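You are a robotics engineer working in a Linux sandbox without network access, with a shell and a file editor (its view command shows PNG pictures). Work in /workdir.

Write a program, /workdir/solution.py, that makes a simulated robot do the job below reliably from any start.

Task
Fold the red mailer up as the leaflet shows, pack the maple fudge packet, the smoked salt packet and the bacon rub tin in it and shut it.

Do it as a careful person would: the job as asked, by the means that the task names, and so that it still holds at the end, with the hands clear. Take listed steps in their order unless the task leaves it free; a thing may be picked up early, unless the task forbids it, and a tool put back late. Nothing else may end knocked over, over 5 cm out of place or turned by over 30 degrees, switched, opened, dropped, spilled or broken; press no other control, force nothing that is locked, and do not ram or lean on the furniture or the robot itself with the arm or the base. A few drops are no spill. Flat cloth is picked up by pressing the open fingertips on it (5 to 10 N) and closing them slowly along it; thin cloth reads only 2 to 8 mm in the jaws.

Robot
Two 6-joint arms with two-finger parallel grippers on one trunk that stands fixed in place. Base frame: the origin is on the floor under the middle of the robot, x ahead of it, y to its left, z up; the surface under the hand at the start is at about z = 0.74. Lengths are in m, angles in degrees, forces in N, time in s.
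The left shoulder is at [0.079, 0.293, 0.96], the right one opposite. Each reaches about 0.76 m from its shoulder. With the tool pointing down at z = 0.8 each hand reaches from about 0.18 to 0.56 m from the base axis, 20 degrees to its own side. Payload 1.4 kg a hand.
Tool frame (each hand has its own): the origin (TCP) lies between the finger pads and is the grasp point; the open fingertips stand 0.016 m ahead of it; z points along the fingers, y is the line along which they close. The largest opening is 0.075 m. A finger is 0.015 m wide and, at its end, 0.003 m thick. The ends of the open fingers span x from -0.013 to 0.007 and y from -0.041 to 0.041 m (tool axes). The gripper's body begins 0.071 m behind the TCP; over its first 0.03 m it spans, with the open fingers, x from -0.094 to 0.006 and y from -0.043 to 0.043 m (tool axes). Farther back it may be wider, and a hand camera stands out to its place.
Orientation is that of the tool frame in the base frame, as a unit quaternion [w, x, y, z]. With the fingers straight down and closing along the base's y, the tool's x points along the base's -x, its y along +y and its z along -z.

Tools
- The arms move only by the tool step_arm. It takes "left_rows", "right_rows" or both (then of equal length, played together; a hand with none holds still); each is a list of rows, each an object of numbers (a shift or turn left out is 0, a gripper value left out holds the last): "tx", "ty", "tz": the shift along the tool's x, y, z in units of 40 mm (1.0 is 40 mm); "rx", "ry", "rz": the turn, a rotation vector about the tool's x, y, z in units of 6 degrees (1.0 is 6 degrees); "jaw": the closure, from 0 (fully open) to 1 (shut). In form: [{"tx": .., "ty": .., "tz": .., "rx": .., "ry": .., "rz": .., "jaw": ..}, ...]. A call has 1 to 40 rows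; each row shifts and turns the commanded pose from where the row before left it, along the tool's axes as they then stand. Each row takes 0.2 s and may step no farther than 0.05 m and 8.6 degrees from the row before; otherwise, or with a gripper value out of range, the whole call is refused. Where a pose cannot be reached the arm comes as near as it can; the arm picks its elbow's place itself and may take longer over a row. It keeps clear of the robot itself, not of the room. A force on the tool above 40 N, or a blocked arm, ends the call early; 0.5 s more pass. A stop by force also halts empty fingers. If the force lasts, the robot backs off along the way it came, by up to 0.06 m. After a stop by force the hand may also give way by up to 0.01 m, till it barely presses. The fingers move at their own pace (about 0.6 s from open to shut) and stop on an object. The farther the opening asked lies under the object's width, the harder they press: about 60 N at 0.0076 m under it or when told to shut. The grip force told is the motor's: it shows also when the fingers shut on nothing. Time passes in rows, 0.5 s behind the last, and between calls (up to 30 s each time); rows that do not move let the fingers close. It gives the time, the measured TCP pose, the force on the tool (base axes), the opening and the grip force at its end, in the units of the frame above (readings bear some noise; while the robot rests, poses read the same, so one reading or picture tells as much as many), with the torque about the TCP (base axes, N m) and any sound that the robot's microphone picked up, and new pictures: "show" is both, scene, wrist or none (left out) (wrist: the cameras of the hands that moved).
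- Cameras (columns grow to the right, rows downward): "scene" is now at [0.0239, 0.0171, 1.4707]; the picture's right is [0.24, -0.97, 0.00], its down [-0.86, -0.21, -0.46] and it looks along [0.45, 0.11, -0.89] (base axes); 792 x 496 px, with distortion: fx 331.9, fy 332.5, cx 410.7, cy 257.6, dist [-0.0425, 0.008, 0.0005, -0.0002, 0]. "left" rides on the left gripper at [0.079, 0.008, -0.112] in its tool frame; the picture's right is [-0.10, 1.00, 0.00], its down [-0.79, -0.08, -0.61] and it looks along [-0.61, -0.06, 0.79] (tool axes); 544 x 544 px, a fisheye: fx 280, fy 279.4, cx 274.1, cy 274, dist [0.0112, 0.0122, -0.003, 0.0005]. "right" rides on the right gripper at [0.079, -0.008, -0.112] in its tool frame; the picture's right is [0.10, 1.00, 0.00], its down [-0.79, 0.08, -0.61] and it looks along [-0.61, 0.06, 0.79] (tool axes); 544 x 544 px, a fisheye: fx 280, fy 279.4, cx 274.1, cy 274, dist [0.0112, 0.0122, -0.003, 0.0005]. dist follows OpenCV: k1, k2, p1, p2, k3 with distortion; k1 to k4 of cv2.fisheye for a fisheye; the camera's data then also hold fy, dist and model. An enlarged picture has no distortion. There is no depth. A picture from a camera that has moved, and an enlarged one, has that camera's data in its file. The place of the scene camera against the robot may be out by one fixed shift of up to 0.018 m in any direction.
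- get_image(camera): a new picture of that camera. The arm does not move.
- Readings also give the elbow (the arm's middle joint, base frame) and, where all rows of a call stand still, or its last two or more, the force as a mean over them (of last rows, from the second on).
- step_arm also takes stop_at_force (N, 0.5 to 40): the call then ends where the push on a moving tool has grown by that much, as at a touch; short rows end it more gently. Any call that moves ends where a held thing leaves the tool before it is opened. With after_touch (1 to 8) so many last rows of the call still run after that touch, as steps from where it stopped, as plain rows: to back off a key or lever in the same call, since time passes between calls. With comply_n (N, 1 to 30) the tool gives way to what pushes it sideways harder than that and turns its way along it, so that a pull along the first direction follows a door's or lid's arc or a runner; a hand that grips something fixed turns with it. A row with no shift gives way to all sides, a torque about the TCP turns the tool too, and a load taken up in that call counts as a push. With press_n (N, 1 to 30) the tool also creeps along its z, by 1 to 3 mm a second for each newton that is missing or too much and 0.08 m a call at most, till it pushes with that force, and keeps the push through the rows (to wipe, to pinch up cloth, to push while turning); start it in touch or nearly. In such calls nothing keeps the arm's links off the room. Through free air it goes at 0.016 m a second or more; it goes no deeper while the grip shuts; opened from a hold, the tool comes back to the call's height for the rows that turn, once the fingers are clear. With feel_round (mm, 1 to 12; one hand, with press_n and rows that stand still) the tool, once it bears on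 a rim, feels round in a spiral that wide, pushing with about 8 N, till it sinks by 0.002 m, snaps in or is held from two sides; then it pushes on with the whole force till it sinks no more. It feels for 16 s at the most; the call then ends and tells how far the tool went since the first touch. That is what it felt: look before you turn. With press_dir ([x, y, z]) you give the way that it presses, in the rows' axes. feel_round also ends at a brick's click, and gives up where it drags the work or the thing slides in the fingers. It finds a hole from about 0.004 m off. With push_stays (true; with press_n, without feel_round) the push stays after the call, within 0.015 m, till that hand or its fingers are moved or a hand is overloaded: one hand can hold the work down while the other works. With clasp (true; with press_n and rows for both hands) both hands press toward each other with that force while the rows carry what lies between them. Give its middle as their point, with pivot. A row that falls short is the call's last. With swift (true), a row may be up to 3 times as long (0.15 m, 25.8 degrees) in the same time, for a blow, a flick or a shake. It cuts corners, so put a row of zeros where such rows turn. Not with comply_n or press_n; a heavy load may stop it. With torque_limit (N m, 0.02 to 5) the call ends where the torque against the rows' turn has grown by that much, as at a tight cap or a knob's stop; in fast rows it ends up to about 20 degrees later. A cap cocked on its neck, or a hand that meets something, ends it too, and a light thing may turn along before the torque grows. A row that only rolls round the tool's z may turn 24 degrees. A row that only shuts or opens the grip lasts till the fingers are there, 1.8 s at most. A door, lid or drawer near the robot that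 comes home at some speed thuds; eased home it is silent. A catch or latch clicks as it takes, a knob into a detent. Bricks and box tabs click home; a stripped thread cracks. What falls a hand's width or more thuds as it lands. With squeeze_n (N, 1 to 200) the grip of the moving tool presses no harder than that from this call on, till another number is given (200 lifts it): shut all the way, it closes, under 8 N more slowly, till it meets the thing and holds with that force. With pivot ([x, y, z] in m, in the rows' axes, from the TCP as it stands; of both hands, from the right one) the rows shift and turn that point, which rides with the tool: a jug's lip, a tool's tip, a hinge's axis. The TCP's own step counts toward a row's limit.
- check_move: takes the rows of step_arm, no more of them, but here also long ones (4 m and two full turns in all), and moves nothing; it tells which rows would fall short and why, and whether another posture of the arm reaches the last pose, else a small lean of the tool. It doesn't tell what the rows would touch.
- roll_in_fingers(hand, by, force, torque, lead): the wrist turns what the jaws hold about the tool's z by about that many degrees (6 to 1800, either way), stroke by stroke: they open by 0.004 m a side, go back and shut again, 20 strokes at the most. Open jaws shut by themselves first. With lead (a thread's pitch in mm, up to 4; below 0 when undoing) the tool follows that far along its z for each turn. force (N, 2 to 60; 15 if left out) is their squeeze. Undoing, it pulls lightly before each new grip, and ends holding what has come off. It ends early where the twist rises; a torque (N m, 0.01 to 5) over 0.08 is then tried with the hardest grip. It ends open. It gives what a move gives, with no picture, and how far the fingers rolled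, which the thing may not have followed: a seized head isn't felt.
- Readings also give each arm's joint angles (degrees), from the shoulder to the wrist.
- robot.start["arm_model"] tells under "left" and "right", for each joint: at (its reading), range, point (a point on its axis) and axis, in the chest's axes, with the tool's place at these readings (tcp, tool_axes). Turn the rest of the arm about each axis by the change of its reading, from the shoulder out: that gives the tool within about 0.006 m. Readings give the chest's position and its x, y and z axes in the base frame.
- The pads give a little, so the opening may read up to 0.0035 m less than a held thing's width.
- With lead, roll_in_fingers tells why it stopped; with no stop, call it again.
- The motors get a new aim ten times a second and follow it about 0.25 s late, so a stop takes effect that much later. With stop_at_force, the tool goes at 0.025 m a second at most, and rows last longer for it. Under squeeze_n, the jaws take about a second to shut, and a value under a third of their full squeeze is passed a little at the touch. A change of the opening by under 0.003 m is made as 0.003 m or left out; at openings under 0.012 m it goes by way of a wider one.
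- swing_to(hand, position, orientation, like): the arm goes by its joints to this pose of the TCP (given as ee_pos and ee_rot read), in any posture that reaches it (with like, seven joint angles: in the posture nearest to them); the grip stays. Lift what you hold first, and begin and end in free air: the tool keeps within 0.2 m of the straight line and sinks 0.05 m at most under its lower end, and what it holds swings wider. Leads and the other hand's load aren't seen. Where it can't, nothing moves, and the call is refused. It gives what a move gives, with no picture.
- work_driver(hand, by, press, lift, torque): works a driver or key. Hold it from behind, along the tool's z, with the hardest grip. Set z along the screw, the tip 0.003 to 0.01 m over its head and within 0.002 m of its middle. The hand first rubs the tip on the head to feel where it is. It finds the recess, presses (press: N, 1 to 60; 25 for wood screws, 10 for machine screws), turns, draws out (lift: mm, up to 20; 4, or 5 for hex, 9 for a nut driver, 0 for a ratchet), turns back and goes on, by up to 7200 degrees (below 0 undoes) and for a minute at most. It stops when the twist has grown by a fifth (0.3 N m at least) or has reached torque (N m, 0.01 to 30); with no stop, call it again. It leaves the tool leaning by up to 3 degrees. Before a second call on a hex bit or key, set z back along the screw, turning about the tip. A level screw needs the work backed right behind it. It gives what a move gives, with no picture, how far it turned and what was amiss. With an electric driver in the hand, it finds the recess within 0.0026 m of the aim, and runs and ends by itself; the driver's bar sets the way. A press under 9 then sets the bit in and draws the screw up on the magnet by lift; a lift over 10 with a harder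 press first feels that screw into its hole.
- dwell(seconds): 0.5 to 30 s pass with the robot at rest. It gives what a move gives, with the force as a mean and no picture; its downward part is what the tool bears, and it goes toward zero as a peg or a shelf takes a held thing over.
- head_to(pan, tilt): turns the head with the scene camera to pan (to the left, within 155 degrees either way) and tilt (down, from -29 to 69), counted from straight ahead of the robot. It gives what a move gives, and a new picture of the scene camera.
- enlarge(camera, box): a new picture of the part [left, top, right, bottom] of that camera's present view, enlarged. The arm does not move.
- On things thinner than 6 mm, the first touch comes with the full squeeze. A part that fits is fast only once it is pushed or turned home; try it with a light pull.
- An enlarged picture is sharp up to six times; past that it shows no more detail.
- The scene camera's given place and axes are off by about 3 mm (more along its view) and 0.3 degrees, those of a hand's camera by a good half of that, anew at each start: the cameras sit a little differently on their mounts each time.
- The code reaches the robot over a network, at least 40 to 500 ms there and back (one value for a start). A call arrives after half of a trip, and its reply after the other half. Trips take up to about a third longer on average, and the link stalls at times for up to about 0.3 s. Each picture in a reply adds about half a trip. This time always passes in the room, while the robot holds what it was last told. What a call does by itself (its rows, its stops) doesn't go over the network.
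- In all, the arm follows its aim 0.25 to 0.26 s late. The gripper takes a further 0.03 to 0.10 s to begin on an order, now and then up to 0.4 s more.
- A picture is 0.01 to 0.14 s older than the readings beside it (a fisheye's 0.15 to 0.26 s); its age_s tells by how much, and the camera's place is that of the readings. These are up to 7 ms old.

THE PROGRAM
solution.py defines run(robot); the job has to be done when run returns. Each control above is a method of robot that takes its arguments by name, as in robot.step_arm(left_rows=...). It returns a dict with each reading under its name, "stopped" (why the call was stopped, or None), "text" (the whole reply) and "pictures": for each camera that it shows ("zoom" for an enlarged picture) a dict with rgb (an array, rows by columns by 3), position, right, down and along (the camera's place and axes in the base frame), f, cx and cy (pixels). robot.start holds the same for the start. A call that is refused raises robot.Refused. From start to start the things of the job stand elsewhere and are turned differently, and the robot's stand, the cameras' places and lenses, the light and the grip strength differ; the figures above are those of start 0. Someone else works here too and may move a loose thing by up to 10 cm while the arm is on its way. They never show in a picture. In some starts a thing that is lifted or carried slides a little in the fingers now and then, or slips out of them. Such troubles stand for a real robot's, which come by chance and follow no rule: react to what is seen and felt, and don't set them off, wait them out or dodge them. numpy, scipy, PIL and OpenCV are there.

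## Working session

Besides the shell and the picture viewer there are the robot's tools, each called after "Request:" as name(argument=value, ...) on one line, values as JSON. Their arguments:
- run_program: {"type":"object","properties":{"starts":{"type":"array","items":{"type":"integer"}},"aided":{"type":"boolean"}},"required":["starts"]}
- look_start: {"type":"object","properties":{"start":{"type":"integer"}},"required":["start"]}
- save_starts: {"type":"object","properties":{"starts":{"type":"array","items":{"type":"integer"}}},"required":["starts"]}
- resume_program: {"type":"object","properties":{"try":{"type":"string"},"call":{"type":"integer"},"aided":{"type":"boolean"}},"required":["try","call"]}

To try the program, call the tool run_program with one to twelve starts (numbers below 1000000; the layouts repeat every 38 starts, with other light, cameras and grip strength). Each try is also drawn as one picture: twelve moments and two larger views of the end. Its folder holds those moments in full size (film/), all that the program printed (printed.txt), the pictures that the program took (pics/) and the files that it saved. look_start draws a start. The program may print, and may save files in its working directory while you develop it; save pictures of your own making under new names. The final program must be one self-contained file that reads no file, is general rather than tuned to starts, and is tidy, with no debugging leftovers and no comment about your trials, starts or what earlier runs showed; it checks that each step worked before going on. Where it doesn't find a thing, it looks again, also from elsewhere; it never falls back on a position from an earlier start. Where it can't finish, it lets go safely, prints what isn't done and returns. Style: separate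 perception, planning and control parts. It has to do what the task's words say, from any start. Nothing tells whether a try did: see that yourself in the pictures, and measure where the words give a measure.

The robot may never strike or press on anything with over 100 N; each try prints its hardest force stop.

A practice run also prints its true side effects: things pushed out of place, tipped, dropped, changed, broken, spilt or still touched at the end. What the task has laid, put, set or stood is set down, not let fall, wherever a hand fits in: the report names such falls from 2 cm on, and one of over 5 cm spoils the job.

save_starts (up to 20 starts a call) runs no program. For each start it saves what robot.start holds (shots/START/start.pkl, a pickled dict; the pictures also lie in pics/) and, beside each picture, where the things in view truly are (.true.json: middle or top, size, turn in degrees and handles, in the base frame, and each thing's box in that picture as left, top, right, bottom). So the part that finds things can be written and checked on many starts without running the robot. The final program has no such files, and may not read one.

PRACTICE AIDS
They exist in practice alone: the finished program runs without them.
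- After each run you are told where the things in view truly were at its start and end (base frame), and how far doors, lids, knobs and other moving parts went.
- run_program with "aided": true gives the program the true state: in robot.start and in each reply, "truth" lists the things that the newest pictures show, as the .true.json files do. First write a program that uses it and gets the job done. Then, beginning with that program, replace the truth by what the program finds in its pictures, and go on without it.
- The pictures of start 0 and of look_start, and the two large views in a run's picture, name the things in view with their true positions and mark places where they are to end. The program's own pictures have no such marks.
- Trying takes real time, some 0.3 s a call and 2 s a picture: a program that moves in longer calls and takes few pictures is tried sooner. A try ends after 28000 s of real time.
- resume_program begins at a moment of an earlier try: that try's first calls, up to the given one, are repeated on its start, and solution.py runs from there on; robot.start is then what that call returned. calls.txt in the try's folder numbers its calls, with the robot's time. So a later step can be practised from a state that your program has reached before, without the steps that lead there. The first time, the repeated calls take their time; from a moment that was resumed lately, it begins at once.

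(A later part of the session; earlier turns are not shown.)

```bash
cd /workdir/dev; cat src/40_paths.py src/45_room.py
```

```text
# ==========================================================================================
# Planning: paths of the hands in the mailer's frame
# ==========================================================================================

def stance(side, inward, forward, camera):
    """Axes of a hand that comes from one side and points down, leaning inward and toward the lid.

    The bearing of its camera is counted from straight outward toward the lid.
    """
    z = unit(vec(-side * tan(inward), tan(forward), -1))
    x = vec(side * cos(camera), sin(camera), 0)
    x = unit(x - Z * (x @ z) / z[2])
    return np.stack([x, cross(z, x), z], 1)


def finger_edges():
    """Points on the long edges of one finger, whose inner face lies at y = 0."""
    back = np.arange(0, 60.1, 0.5)
    slant, thickness = np.interp(back, [0, 27, 60], [-5.5, -28, -56]), np.interp(back, [0, 27, 60], [3, 7, 19])
    return np.vstack([np.c_[x + 0 * back, y + 0 * back, -back] for x in (6.5, slant) for y in (0, thickness)])


FINGER = finger_edges()
SHUT_FINGERS = np.vstack([FINGER, FINGER * [1, -1, 1]])


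def one_finger(R, toward, width):
    """The edges of that finger of an open hand which lies toward a direction, and its end."""
    flip = vec(1, np.sign(R[:, 1] @ toward), 1)
    return (FINGER + width / 2 * Y) * flip, width / 2 * Y * flip


def standing_on(point, R):
    """The pose in which the lowest corner of the fingers' ends touches the height of a point."""
    return Pose(point - Z * (SHUT_FINGERS @ R[2]).min(), R)


def push(name, angles, spot, R, sense=1, finger=(SHUT_FINGERS, np.zeros(3)), crease=None, effort=1.0):
    """The way in which a fingertip bears on a spot of a panel and bends a crease.

    With sense 1 the finger is on the panel's outer face and folds it up, with -1 on its inner face.
    """
    motions, (edges, end) = fold(angles), finger
    motion, crease = motions[name], crease or name
    spot = vec(*spot, CARD / 2)
    local = (edges - end) @ R.T @ motion.R + spot
    depth = (sense * (local[inside_outline(local, PANELS[name].outline), 2] - CARD / 2)).max() + CARD / 2
    normal = sense * motion.R[:, 2]
    lever = (spot - PANELS[crease].hinge) @ PANELS[crease].outward
    return Way(Pose(motion(spot) - depth * normal - R @ end, R), normal * effort * PANELS[crease].torque / lever)


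def slack(way, shift=(0, 0, 0), width=None):
    """The same way without its force, and shifted."""
    return Way(way.pose.shifted(np.asarray(shift, float)), width=way.width if width is None else width)


class FrontGrip:
    """Ways of a hand that closes across the front wall, at some x and with some lean along it."""

    DEPTH, LEAST_HOLD, HINGE = 62.5, 22.0, PANELS["front wall"].hinge

    def __init__(self, side, x, lean, camera):
        self.side, self.x, self.R = side, x, stance(camera, lean, 0, 0)
        self.corner = -(FINGER[:, [0, 2]] @ self.R[2, [0, 2]]).min()

    def bite(self, roll, span=OPEN, down=0.0, forward=0.0, lift=0.0, width=None):
        """One fingertip bears on the bottom; the other, `span` from it, lifts the wall by its edge."""
        rolled = turn(-X, roll - 2)
        tip, half = vec(self.x, -49, CARD + self.corner), rolled @ Y * span / 2
        near, far = vec(0, forward, -down), rolled @ Z * lift
        return Way(Pose(tip - half, rolled @ self.R), near + far, width, cross(half, near - far))

    def climb(self, first, roll, down):
        """The fingers close on the slanting wall and right it, one sliding up its inner face."""
        held, rolled, ways = self.DEPTH * sin(first), turn(-X, roll), []
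        for width in steps(self.DEPTH * cos(first), np.sqrt(max(self.LEAST_HOLD ** 2 - held ** 2, 0)), 5):
            angle = np.degrees(np.arctan2(held, width))
            offset = vec(self.x, width / 2 - self.DEPTH * cos(angle), self.DEPTH * sin(angle) + 1 + self.corner - held)
            ways.append(Way(Pose(self.HINGE + rolled @ offset, rolled @ self.R), -down * Z, max(width - 2, 0),
                            cross(rolled @ Y * width / 2, -down * Z) - X * PANELS["front wall"].torque))
        return ways

    def pinch(self, angle, down=0.0, width=None, height=24.0):
        """The fingers lie along the wall, their ends at some height on it."""
        rolled = turn(-X, angle - 90)
        torque = -X * PANELS["front wall"].torque * (angle > 95)
        return Way(Pose(self.HINGE + rolled @ vec(self.x, 0, height), rolled @ self.R), -down * Z, width, torque)


def front_grips():
    return [FrontGrip(*option) for option in itertools.product((LEFT, RIGHT), (-70, -32, 32, 70), (0, 15, 30), (-1, 1))]


class Fingertip:
    """Ways of a hand whose shut fingers stand on a point and come from some heading."""

    def __init__(self, side, heading, lean, camera):
        self.side, self.R = side, turn(Z, heading) @ stance(RIGHT, lean, 0, camera)

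    def way(self, point, force=(0, 0, 0)):
        return Way(standing_on(point, self.R), force, 0)


def fingertips():
    return [Fingertip(*option) for option in itertools.product((LEFT, RIGHT), range(0, 360, 30), (10, 35, 58), (-90, 90))]


class Grasp:
    """Ways of a hand that holds an item, in the item's frame. Its camera lies toward the heading."""

    def __init__(self, side, heading, lean, offset=0.0):
        self.side, self.heading = side, heading
        self.pose = Pose.flat(0, 0, heading) @ standing_on(vec(offset, 0, 3), stance(RIGHT, lean, 0, 0))

    def way(self, height=0.0, width=None, force=(0, 0, 0)):
        return Way(self.pose.shifted(height * Z), force, width)


# Where the items go in the mailer, in the order of packing.
SLOTS = {FUDGE: vec(-54, 4, CARD), TIN: vec(51, -5, CARD), SALT: vec(-4, 2, CARD)}


def headings(item):
    return range(0, 360, 30 if item.round else 180)


def packing_grasps(item):
    """Grasps that lean enough to pass between the front wall and the upright lid."""
    return [Grasp(side, heading, 26, SLOTS[item][1] + 7) for side in (LEFT, RIGHT) for heading in headings(item)]


def packing_place(item, grasp, spot):
    """How an item is let down on a spot: beside a wall it leans a little, so that the fingers clear that."""
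    tilt = -13 * spot[0] / 54
    return Pose(spot + item.width / 2 * abs(sin(tilt)) * Z, turn(Y, tilt) @ turn(Z, -90 - grasp.heading))


# How a hand stands while it swings an ear. The lid's wing hangs over a back ear, so that this
# takes two strokes: one from behind the wing and one from in front of it.
EAR_STANCES = {
    "front": {30: (30, 0, 0), 90: (30, 9, 0), 130: (30, 9, 0), 160: (30, 4, 0)},
    "back, flat": {0: (56, 0, -90)},
    "back": {40: (42, 30, 30), 70: (42, 22, 22), 125: (38, 25, 15), 160: (35, 30, 20)},
}


def ear_way(side, wall, stances, angles, angle):
    """The shut fingers swing an ear inward. A back ear is pushed low down, to spare its wall."""
    name, y = part(side, f"{wall} ear"), -92 if wall == "front" else np.interp(angle, [100, 140], [75, 69])
    return push(name, {**angles, name: angle}, (side * 135, y), stance(side, *between(stances, angle)), effort=0.65)


def outer_wall_way(side, angle):
    """The shut fingers lift a side's three panels by their far end."""
    x, *lean = between({10: (216, 52, 0), 45: (205, 52, 10), 90: (190, 35, 20)}, angle)
    crease = part(side, "outer wall")
    return push(part(side, "inner wall"), {crease: angle}, (side * x, -8), stance(side, *lean, -90), crease=crease)


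def roll_way(side, outer, roll):
    """One finger of the open hand rolls the inner wall over, while the other backs the outer wall."""
    inward, width, reach = between({0: (30, 40, 45), 60: (28, 66, 45), 90: (22, 72, 45), 115: (18, 58, 45),
                                    140: (12, 46, 48), 165: (5, 30, 54), 180: (2, 22, 55)}, roll)
    R = stance(side, inward, 27, -90)
    angles = {part(side, "outer wall"): outer, part(side, "wall top"): roll / 2, part(side, "inner wall"): roll / 2}
    way = push(part(side, "inner wall"), angles, (side * (168 + reach), -8), R, finger=one_finger(R, -side * X, width))
    backing = np.clip((roll - 90) / 30, 0, 1) * way.force[0] * X
    return Way(way.pose, way.force - backing, width)


def seating_way(side, y, height, down=0.0, width=0.0):
    """The fingers lie on the two faces of a rolled wall."""
    return Way(standing_on(vec(side * 95, y, height), stance(side, 0, 27, -90)), -down * Z, width)


def wall_top_way(side):
    """The shut fingers stand on the top of a rolled wall."""
    R = stance(side, 35, 22, -90)
    heights = SHUT_FINGERS @ R[2]
    corner = SHUT_FINGERS[heights < heights.min() + 0.3].mean(0)
    return Way(Pose(vec(side * 95, -12, 66) - R @ corner, R), -18 * Z, 0)


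def wing_way(side, angles, angle):
    """The shut fingers swing a wing of the upright lid inward."""
    name = part(side, "lid wing")
    lean = between({0: (55, 5, -35), 75: (48, 12, -10), 120: (38, 24, 5), 160: (32, 38, 0)}, angle)
    angles = {**angles, name: angle, "lid": angles["lid"] + 5 * cos(angle)}
    return push(name, angles, (side * 118, 165), stance(side, *lean), effort=0.5)


def tuck_pinch(side, angles, angle, width=None, back=0.0):
    """The fingers lie on the two faces of the tuck flap, coming slantwise from one side."""
    z, y = -vec(side * sin(60), cos(60), 0), -side * Z
    flat = Pose(vec(side * 55, 257, CARD / 2) - back * z, np.stack([cross(y, z), y, z], 1))
    return Way(fold({**angles, "tuck flap": angle})["tuck flap"] @ flat, width=width)


def closing_way(side, angles, lid, tuck, rest):
    """One finger of the open hand bends the tuck flap in; the other comes to bear on the lid's top."""
    angles, reach, width = {**angles, "lid": lid, "tuck flap": tuck}, 38, 43
    R = stance(side, *between({10: (28, 3), 22: (24, 5), 35: (20, 11), 48: (15, 14), 58: (12, 22), 67: (12, 32)}, lid), 0)
    way = push("tuck flap", angles, (0, 229.3 + reach), R, finger=one_finger(R, -Y, width))
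    motions = fold(angles)
    point = motions["tuck flap"](vec(0, 229.3 + reach, 0))
    arms = [point - motions[name](PANELS[name].hinge) for name in ("lid", "tuck flap")]
    torques = [PANELS["lid"].torque * np.clip(lid / 10, 0, 1),
               PANELS["tuck flap"].torque * np.clip((tuck - rest) / (0.85 * rest), 0, 1)]
    force = np.linalg.solve([[-arm[2], arm[1]] for arm in arms], torques) * (1 - 0.25 * (tuck > 100), 1)
    return Way(way.pose, 0.85 * vec(0, *force), width)


def lid_way(side, angles, lid, effort=1.0):
    """The far finger of the open hand presses the lid down."""
    R = stance(side, 12, np.interp(lid, [67, 90], [32, 20]), 0)
    way = push("lid", {**angles, "lid": lid}, (0, 191), R, finger=one_finger(R, Y, 68), effort=effort)
    return Way(way.pose, way.force, 68)




# ==========================================================================================
# Planning: grips, places and journeys in the room
# ==========================================================================================

BLANK = np.vstack([points for points, _, _ in EDGE_SAMPLES.values()])
BLANK_MIDDLE = Pose(60 * Y)


def rectangle(left, right, near, far):
    return np.array([(left, near, 0), (right, near, 0), (right, far, 0), (left, far, 0)], float)


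def panel_cloud(outline, spacing=12.0):
    """Points all over a panel."""
    points = np.array(list(itertools.product(*(steps(low, high, spacing) for low, high in
                                               zip(outline.min(0) + 1e-3, outline.max(0) - 1e-3)))))
    return points[inside_outline(points, outline)]


PANEL_CLOUDS = {name: panel_cloud(panel.outline) for name, panel in PANELS.items()}

# The table space that the mailer and the hands need while it lies flat, and once its walls stand.
FLAT_ZONE = [convex(BLANK), rectangle(0, 215, 130, 240)]
BOX_ZONE = [rectangle(-285, 285, -70, 110), rectangle(-150, 150, -125, 0)]


def easiest(arms, options, ways_of):
    """The option whose ways lie farthest from the limits of the arm on its side, and that ease."""
    best, most = None, -np.inf
    for option in options:
        ease = arms[SIDE_NAME[option.side]].ease(ways_of(option), most)
        if ease > most:
            best, most = option, ease
    return best, most


def biting_grip(arms, place):
    """The easiest grip for raising the front wall of a blank at this place, and its ease."""
    def ways_of(grip):
        ways = [grip.pinch(118, 6, 0, 35), grip.bite(0, OPEN, 23, 7, width=OPEN),
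                grip.bite(28, 66, 23, 2, 5.5, 66), grip.pinch(90, 0, OPEN, 90)]
        return [way.seen_from(place) for way in ways]

    return easiest(arms, front_grips(), ways_of)


def working_place(table, yaw, zone):
    """The place in front of the robot where the table bears the mailer and leaves the zone free."""
    borne = np.vstack([rectangle(-80, 80, -40, 40), rectangle(-215, 215, -8, 10)])
    rim = np.vstack([np.linspace(polygon, np.roll(polygon, 1, 0), 12).reshape(-1, 3) for polygon in zone])

    def cost(place):
        lack = max(20 - table.room(place(rim)).min(), 0) + np.maximum(12 - table.support(place(borne)), 0).mean()
        return 10 * lack + abs(place.p[0] - 400) + 2 * abs(place.p[1])

    return min((Pose.flat(x, y, yaw) for x in range(310, 431, 5) for y in range(-60, 61, 20)), key=cost)


def route(table, first, last):
    """Places of the mailer from one to another, on a way that gives room to what stands on the table."""
    twist = (first @ BLANK_MIDDLE).twist_to(last @ BLANK_MIDDLE)
    shares = np.linspace(0, 1, int(max(norm(twist[:3]) / 30, np.degrees(norm(twist[3:])) / 9)) + 2)
    wanted = min(20, *(table.room(place(BLANK)).min() for place in (first, last)))

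    def places(bow):
        return [(first @ BLANK_MIDDLE).nudged(twist * share).shifted(bow * min(1, 4 * share, 4 - 4 * share))
                @ BLANK_MIDDLE.inverse() for share in shares]

    def cost(bow):
        lack = max(max(wanted - table.room(place(BLANK)).min(), 50 - table.support(place(BLANK_MIDDLE.p)), 0)
                   for place in places(bow))
        return 20 * lack + norm(bow)

    return places(min((vec(x, y, 0) for x in range(-100, 41, 20) for y in (-60, 0, 60)), key=cost))


def farthest_carry(arms, places, favourite):
    """The grip on the front wall that takes the mailer farthest along these places, and those it gets to."""
    for count in range(len(places), 1, -1):
        def ways_of(grip):
            return [grip.pinch(90, width=2).seen_from(place) for place in places[:count]] + [
                grip.pinch(90, width=OPEN, height=90).seen_from(place) for place in (places[0], places[count - 1])]

        for grips in ([favourite], front_grips()):
            grip, ease = easiest(arms, grips, ways_of)
            if ease > (2 if count > 2 else -3):
                return grip, places[:count]
    raise Setback("no hand reaches the front wall")


def swept(places):
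    """The polygons that the blank covers at these places."""
    return [place(panel.outline) for place in places for panel in PANELS.values()]


class Room:
    """What the arms have to keep clear of, as it is seen now."""

    MARGIN, THINGS_HEIGHT = 25.0, 300.0

    def __init__(self, sight, arms, held=None):
        self.arms, self.held = arms, held
        clouds = [place(PANEL_CLOUDS[name]) for name, place in sight.tracker.panel_places().items()]
        clouds += [place(item.outline + Item.HEIGHT * Z) for item, place in sight.items.items() if item is not held]
        foot = BENCH.points[cv2.morphologyEx(sight.table.things, cv2.MORPH_GRADIENT, disc(1)) > 0][::8]
        clouds += [foot + height * Z for height in steps(0, self.THINGS_HEIGHT, 25)]
        self.points = cKDTree(np.vstack(clouds))

    def clearance(self, arm, q, width):
        """How far an arm in this posture is from everything else."""
        centres, radii = arm.spheres(q, width)
        if self.held:
            centres = np.vstack([centres, arm.forward(q)[0](np.outer([-22, 0, 22], X) - 8 * Z)])
            radii = np.r_[radii, 22, 22, 22]
        other_centres, other_radii = next(other for other in self.arms.values() if other is not arm).spheres()
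        other = (np.linalg.norm(centres[:, None] - other_centres, axis=2) - other_radii).min(1)
        return float((np.minimum.reduce([self.points.query(centres)[0], centres[:, 2], other]) - radii).min())

    def journey(self, arm, way):
        """Ways through free air that end in this one: straight there if that is clear, else around."""
        width = max(arm.width, way.width or 0)
        first, last = arm.goal_q, arm.solve(way.pose)[0]
        ends = [self.clearance(arm, q, width) for q in (first, last)]

        def lack(stops):
            legs = list(zip([first] + stops, stops + [last]))
            path = np.vstack([np.linspace(a, b, int(np.degrees(np.abs(b - a).max()) / 3) + 2) for a, b in legs])
            gone = np.degrees([np.abs(path - q).max(1) for q in (first, last)])
            wanted = np.minimum(self.MARGIN, (np.array(ends)[:, None] - 2 + 0.5 * gone).min(0))
            return max(needed - self.clearance(arm, q, width) for q, needed in zip(path, wanted))

        def aside(pose, shift):
            return arm.solve(pose.shifted(shift))[0]

        outward, best = np.sign(arm.chain.points[0][1]) * Y, (lack([]), [])
        for size, direction in itertools.product((50, 100, 160), (Z, unit(Z - X), unit(Z + outward), outward, -X)):
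            if best[0] <= 0:
                break
            leave, arrive = aside(arm.goal, size * direction), aside(way.pose, size * direction)
            for stops in ([arrive], [leave], [leave, arrive]):
                best = min(best, (lack(stops), stops), key=lambda option: max(option[0], 0))
        if best[1] or best[0] > 0: print('   journey', arm.name, len(best[1]), round(best[0]), np.round(ends))  #dev
        return [Way(arm.forward(q)[0]) for q in best[1]] + [way]

    def grasp_ease(self, grasp, place, least=0.0):
        """How easily a hand takes an item at a place in this grasp, or sets it down there."""
        arm, ways = self.arms[SIDE_NAME[grasp.side]], [grasp.way(height, 66).seen_from(place) for height in (0, 55)]
        ease = arm.ease(ways, least)
        for way in ways * (ease >= least):
            centres, radii = arm.spheres(arm.solve(way.pose)[0], way.width)
            ease = min(ease, 2 * (self.points.query(centres)[0] - radii).min() + 16)
        return ease


def parking(room, sight, item, zone):
    """A grasp for an item and a place outside the zone from where it can be packed later, if there is one."""
    here, table = sight.items[item], sight.table
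    grasps = [Grasp(side, heading, lean) for side in (LEFT, RIGHT) for heading in headings(item)
              for lean in (20, 0, -20, 35, 44)]
    eases = {grasp: room.grasp_ease(grasp, here) for grasp in grasps}
    grasps = sorted((grasp for grasp in grasps if eases[grasp] > 0), key=lambda grasp: -min(eases[grasp], 12))[:6]
    spots = BENCH.points[::3, ::3].reshape(-1, 3)
    gaps = [BENCH.distances(BENCH.mask(zone))[BENCH.cells(spots)] - item.width / 2 - 28,
            table.support(spots) - 42, table.room(spots) - 120]
    gaps += [np.linalg.norm(spots - place.p, axis=1) - 100 for other, place in sight.items.items() if other is not item]
    side = np.sign(here.p[1] - sight.tracker.place.p[1])
    cost = 8 * np.maximum(-np.min(gaps, 0), 0) + np.linalg.norm(spots - vec(430, side * 350, 0), axis=1)
    for least, spot in itertools.product((8, 1), spots[np.argsort(cost)[:60:4]]):
        for grasp, heading in itertools.product(grasps, (180, 155, 205, 130, 230, 90, 270)):
            place = Pose.flat(*spot[:2], heading - grasp.heading)
            if room.grasp_ease(grasp, place, least) >= least and any(
                    room.grasp_ease(later, place, least) >= least for later in packing_grasps(item)):
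                return grasp, place
    return None
```

```bash
cd /workdir/dev; cat src/50_hands.py; cat devtail.py stages.py
```

```text
# ==========================================================================================
# Control: what the hands can do
# ==========================================================================================

class Hands:
    """Moves the hands, by default in the mailer's frame, and holds the mailer with one of them."""

    def __init__(self, body, sight):
        self.body, self.sight, self.tracker = body, sight, sight.tracker
        self.holder, self.grip = None, None

    def arm(self, side):
        return self.body.arms[SIDE_NAME[side]]

    def room(self, held=None):
        return Room(self.sight, self.body.arms, held)

    def move(self, side, ways, frame=None, **pace):
        frame = frame or self.tracker.place
        self.body.move({SIDE_NAME[side]: [way.seen_from(frame) for way in ways]}, **pace)

    def nudge(self, side, way, **pace):
        """Move fingers that close on card which gives way; the robot may take that for a lost hold."""
        for _ in range(4):
            try:
                return self.move(side, [way], **pace)
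            except Lost:
                pass
        raise Setback("the card does not follow the fingers")

    def travel(self, side, way, frame=None, held=None):
        """Take a hand through free air to a way."""
        way = way.seen_from(frame or self.tracker.place)
        self.body.travel(SIDE_NAME[side], self.room(held).journey(self.arm(side), way))

    def come_to(self, side, way):
        """Take a hand to a way in free air, and there correct its place by its own camera."""
        for _ in range(3):
            before = self.tracker.place
            self.travel(side, way)
            self.sight.look(SIDE_NAME[side])
            if norm(self.tracker.place.p - before.p) < 30:
                return

    @staticmethod
    def resting_way(side):
        """Where a hand leaves the view of the table free, in the world's frame."""
        return Way(Pose((290, -side * 400, 210), turn(Z, -90) @ stance(side, 10, 0, -60)))

    def stand_by(self, *sides):
        for side in sides:
            if norm(self.arm(side).goal.p - self.resting_way(side).pose.p) > 40:
                self.travel(side, self.resting_way(side), WORLD)

    def withdraw(self, side, *shifts, width=None, frame=None):
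        """Ease off and leave along these shifts."""
        here = Way((frame or self.tracker.place).inverse() @ self.arm(side).goal)
        ways = [slack(here, width=width)] + [slack(here, shift) for shift in np.cumsum(shifts, 0)]
        self.move(side, ways, frame, step=18, rest=0)

    def back_off(self):
        """After a mishap, open both hands and draw them out along their fingers."""
        for side in sorted((LEFT, RIGHT), key=lambda side: side == self.holder):
            arm = self.arm(side)
            try:
                if norm(arm.goal.p - self.resting_way(side).pose.p) > 40:
                    width = min(arm.width + 14, OPEN) if arm.width > 1 else None
                    self.withdraw(side, -35 * arm.goal.R[:, 2], 45 * unit(Z - arm.goal.R[:, 2]), width=width, frame=WORLD)
                    self.stand_by(side)
            except Blocked:
                continue
        self.holder = self.grip = None

    def press(self, side, spot, R, force):
        """Hold the flat card down with the fingertips."""
        touch = Way(standing_on(vec(*spot, CARD), R), width=0)
        self.come_to(side, slack(touch, 75 * Z))
        self.move(side, [slack(touch, 8 * Z), touch, Way(touch.pose, -force * Z)], step=10)

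    def drag(self, point, shift):
        """Slide something over the table with a fingertip on a point of its top, in the world's frame."""
        tip, ease = easiest(self.body.arms, fingertips(),
                            lambda tip: [tip.way(at) for at in (point, point + 45 * Z, point + shift)])
        if ease < -5:
            raise Setback("no hand reaches that far")
        side, force = tip.side, 2.5 * unit(shift) - 5 * Z
        self.stand_by(-side)
        self.travel(side, tip.way(point + 45 * Z), WORLD)
        self.move(side, [tip.way(point + 8 * Z), tip.way(point), tip.way(point, -5 * Z), tip.way(point, force),
                         tip.way(point + shift, force), tip.way(point + shift, -5 * Z)], WORLD, step=8)
        self.withdraw(side, 50 * Z, frame=WORLD)
        self.stand_by(side)

    def pinch(self, grip, down=0.0):
        """Hold the mailer by its front wall."""
        side = grip.side
        if self.grip != grip:
            self.let_go()
            self.stand_by(-side)
            slant = -31 * cos(min(self.tracker.angles["front wall"], 90)) * Y
            self.come_to(side, slack(grip.pinch(90, height=95), slant, 72))
            self.holder, self.grip = side, grip
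            self.move(side, [slack(grip.pinch(90, height=height), slant) for height in (70, 24)], rest=2)
            self.nudge(side, grip.pinch(90, width=0), rest=3, squeeze_n=200)
            if self.arm(side).width < 1:
                raise Setback("the front wall is not between the fingers")
            self.tracker.expect_angle("front wall", 89, 2)
        if down:
            self.move(side, [grip.pinch(88, down)], rest=2)

    def hold_down(self, side):
        """Hold the mailer with the fingertips on the top of a rolled wall."""
        if self.holder != side or self.grip:
            self.let_go()
            hold = wall_top_way(side)
            self.come_to(side, slack(hold, 35 * Z + side * 30 * X))
            self.holder = side
            self.move(side, [slack(hold, 12 * Z + side * 5 * X), slack(hold), hold], step=8, rest=2)

    def let_go(self):
        """Take the hand that holds the mailer off it, and aside."""
        side = self.holder
        if self.grip:
            self.move(side, [self.grip.pinch(90), self.grip.pinch(90, width=50)], rest=1)
        if side:
            self.withdraw(side, (75 if self.grip else 50) * Z)
            self.holder = self.grip = None
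            self.stand_by(side)

    def pick_up(self, item, grasp):
        """Take an item off the table, after a look at it from right above."""
        sight, side = self.sight, grasp.side
        for _ in range(3):
            before = sight.items[item]
            self.travel(side, grasp.way(55, OPEN), before)
            picture = sight.picture(SIDE_NAME[side])
            if not (sight.check_item(item, picture) or sight.find_item(item, picture)):
                raise Setback(f"the {item.name} is not where it was")
            place = sight.items[item] = item.nearest_alike(sight.items[item], before)
            if norm(place.p - before.p) < 20 and abs(wrap(place.yaw - before.yaw)) < 15:
                break
            if self.room(item).grasp_ease(grasp, place) < -2:
                raise Setback(f"the {item.name} has been moved")
        self.move(side, [grasp.way(height, min(item.width + 28, OPEN)) for height in (35, 0)], place, step=10, rest=2)
        self.move(side, [grasp.way(0, 0)], place, rest=5, squeeze_n=15)
        self.check_hold(side, item)
        self.move(side, [grasp.way(40)], place, step=10)
        self.check_hold(side, item)

    def check_hold(self, side, item):
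        if abs(self.arm(side).width + 1.5 - item.width) > 4.5:
            raise Setback(f"the {item.name} is not in the fingers")

    def set_down(self, item, grasp, place, height, play):
        """Carry the item to above a place, let it down there, and open the fingers by some play."""
        side, touch = grasp.side, grasp.way().seen_from(place)
        self.travel(side, slack(touch, height * Z), WORLD, item)
        self.check_hold(side, item)
        self.move(side, [slack(touch, 8 * Z), Way(touch.pose, -2 * Z)], WORLD, step=10, rest=2)
        self.move(side, [Way(touch.pose, width=self.arm(side).width + play)], WORLD, rest=2, squeeze_n=200)
        self.sight.items[item] = Pose((*place.p[:2], 0), turn(Z, place.yaw))
        self.withdraw(side, 30 * unit(Z - touch.pose.R[:, 2]), (height - 25) * Z, frame=WORLD)


# ---------------------------------------------------------------- development harness
import os, sys, pickle, time, re, traceback, io
np.set_printoptions(precision=0, suppress=True, linewidth=200)
def variant(): return int(re.search(r'start(\d+)', os.path.basename(os.getcwd())).group(1)) // 38
def abbr(n): return ''.join(w[0] for w in n.split())
class Proxy:
    def __init__(s, robot):
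        s._r, s.start, s.Refused, s.calls, s.truth, s.clock = robot, robot.start, robot.Refused, 0, {}, 0
        s._see(robot.start)
    def _see(s, r):
        s.clock = r.get('clock', s.clock)
        if 'left_width' in r: s.last = r
        if r.get('pictures'): s.fresh = set()
        for t in r.get('truth', []): s.truth[t['name'].replace('red mailer ', '')] = t; s.fresh.add(t['name'].replace('red mailer ', ''))
    fresh = set()
    def __getattr__(s, n):
        f = getattr(s._r, n)
        def g(**kw):
            s.calls += 1; r = f(**kw); s._see(r)
            for l in r['text'].split('\n'):
                if re.search('sound|heard|leant|click|thud', l): print('   TEXT', s.calls, l[:120])
            if r.get('stopped'): print('   STOPPED', s.calls, where(), r['stopped'][:70], r['left_contact_force'], r['right_contact_force'])
            if n in ('get_image', 'enlarge') and JOB:
                J = JOB[0]; d = dict(list(r['pictures'].values())[0]); d['rgb'] = cv2.imencode('.jpg', d['rgb'], [1, 97, cv2.IMWRITE_JPEG_SAMPLING_FACTOR, 0x111111])[1]
                pickle.dump(dict(camera=kw['camera'], data=d, state=state_of(J), truth=dict(s.truth), fresh=s.fresh, where=where()), open(f'p{s.calls:03d}.pkl', 'wb'))
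            return r
        return g
def where():
    return '>'.join(f'{f.name}' for f in traceback.extract_stack() if hasattr(Job, f.name) and f.name not in ('achieve', '__init__') or hasattr(Hands, f.name) and f.name != '__init__')[-60:]
JOB = []; MISSED = {}
def state_of(J):
    o = dict(state=J.tracker.state.copy(), cover=J.tracker.cover.copy(), arms={}, calls=J.robot.calls)
    for h, a in J.body.arms.items():
        o['arms'][h] = {k: ((v.p, v.R) if isinstance(v, Pose) else v) for k, v in vars(a).items() if k != 'chain'}
    o['items'] = {i.name: (p.p, p.R) for i, p in J.sight.items.items()}
    return o
def set_state(J, o):
    J.tracker.state, J.tracker.cover, J.robot.calls = o['state'], o['cover'], o['calls']
    for h, a in J.body.arms.items():
        for k, v in o['arms'][h].items(): setattr(a, k, Pose(*v) if isinstance(v, tuple) else v)
    J.sight.items = {i: Pose(*o['items'][i.name]) for i in ITEMS if i.name in o['items']}
    J.sight.table = Table.__new__(Table); vars(J.sight.table).update(o['table']); J.tabs_home = o['tabs']
    J.hands.holder = o['holder']; J.hands.grip = J.HOLDING_GRIPS[o['holder']] if o['grip'] else None
def true_angles(J): return {n: t['now'] for n, t in J.robot.truth.items() if n in PANELS and 'now' in t}
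SHOWN = {}
def say(J, tag): print(f'[{J.robot.calls} {J.robot.clock:.0f}s] {tag}')
def changes(J):
    o = []
    for n, v in sorted(true_angles(J).items(), key=lambda t: CREASES.index(t[0])):
        if abs(v - SHOWN.get(n, 0)) > 2.5: SHOWN[n] = v; o.append(f'{abbr(n)}={v:.0f}')
    m = J.robot.truth.get('red mailer')
    if m:
        now = vec(m['centre'][0] * 1000, m['centre'][1] * 1000, m['yaw'], m['tilt'])
        if np.abs(now - SHOWN.get('place', 0)).max() > 3.5: SHOWN['place'] = now; o.append(f'at{now}')
    return ' '.join(o)
def note(J, tag):
    if J.robot.truth and J.sight.overview and NOTES:
        J.sight.mailer_picture()
        if J.tracker.angles['right inner wall'] > 50 and J.tracker.angles['left inner wall'] > 50:
            J.sight.close_up(J.tracker.place(np.array([[-70, -40, 90], [70, 30, 150.]])))
    P = J.tracker.place; s = ''
    for h, a in J.body.arms.items():
        e = P.R.T @ (a.pose.p - a.goal.p)
        if norm(e) > (13 if a.load[2] < -9 else 6): s += f' {h[0]}err{e}'
    say(J, f'  {tag}: {changes(J)}{s}')
Job.note, Job.say = note, say
_measure = Sight.measure
def measure(s, *creases):
    _measure(s, *creases); J = JOB[0]; T = true_angles(J)
    bad = [f'{abbr(n)}~{J.angle(n):.0f}' + (f'(TRUE {T[n]:.0f})' if n in J.robot.fresh and abs(J.angle(n) - T[n]) > 6 else '') for n in CREASES
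           if n in creases or n in T and n in J.robot.fresh and abs(J.angle(n) - T[n]) > 9]
    c = changes(J)
    if bad or c: say(J, f'  measured {" ".join(bad)} | {c}')
Sight.measure = measure
_fit = Tracker.fit
def fit(s, p, *a):
    r = _fit(s, p, *a)
    if s.share < .6: print('   fit', JOB[0].robot.calls, p.camera, round(s.share, 2), where()[-30:])
    return r
Tracker.fit = fit
_solve = Arm.solve
def solve(s, pose, q=None):
    q, m = _solve(s, pose, q)
    if m > 3 and sys._getframe(1).f_code.co_name.startswith('rows') and MISSED.get(JOB[0].robot.calls, 0) + 10 < m + 9:
        MISSED[JOB[0].robot.calls] = m + 30; print('   MISS', s.name, round(m), pose.p.round(), np.degrees(q).round(), where()[-40:])
    return q, m
Arm.solve = solve
def checkpoint(J, name):
    pickle.dump(dict(state_of(J), start={k: v for k, v in J.first.items() if k != 'pictures'}, overview=J.sight.overview.data, truth=J.robot.truth, table=vars(J.sight.table),
                     tabs=J.tabs_home, holder=J.hands.holder, grip=J.hands.grip is not None), open(f'c_{name}.pkl', 'wb'))
    print('===', name, 'call', J.robot.calls)
def run(robot):
    sys.stdout = open('log.txt', 'w', buffering=1); t0 = time.time()
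    robot = Proxy(robot); stages = list(STAGES)
    if RESUME:
        o = pickle.load(open(f'/workdir/runs/{RESUME[0]}/c_{RESUME[1]}.pkl', 'rb')); robot.start = o['start']; robot.truth = o['truth']
    J = Job(robot); J.first = robot.start; JOB.append(J)
    if RESUME:
        set_state(J, o); J.sight.overview = Picture('scene', o['overview'])
        stages = stages[[n for n, f in stages].index(RESUME[1]) + 1:]
    try:
        for n, f in stages:
            f(J); checkpoint(J, n)
            if n == STOP: break
    except Failure as e: print('FAILURE', e)
    except Exception: traceback.print_exc(file=sys.stdout)
    note(J, f'end real {time.time() - t0:.0f} cpu {time.process_time():.0f}')
NOTES=True
STAGES=[('survey',Job.survey),('front',Job.fold_front_wall),('back',Job.fold_back_wall),('ears_r',lambda J:J.fold_ears(RIGHT)),('ears_l',lambda J:J.fold_ears(LEFT)),
 ('side_l',lambda J:J.fold_side(LEFT)),('side_r',lambda J:J.fold_side(RIGHT)),('pack',Job.pack),('flaps',Job.fold_flaps),('shut',Job.shut)]
```

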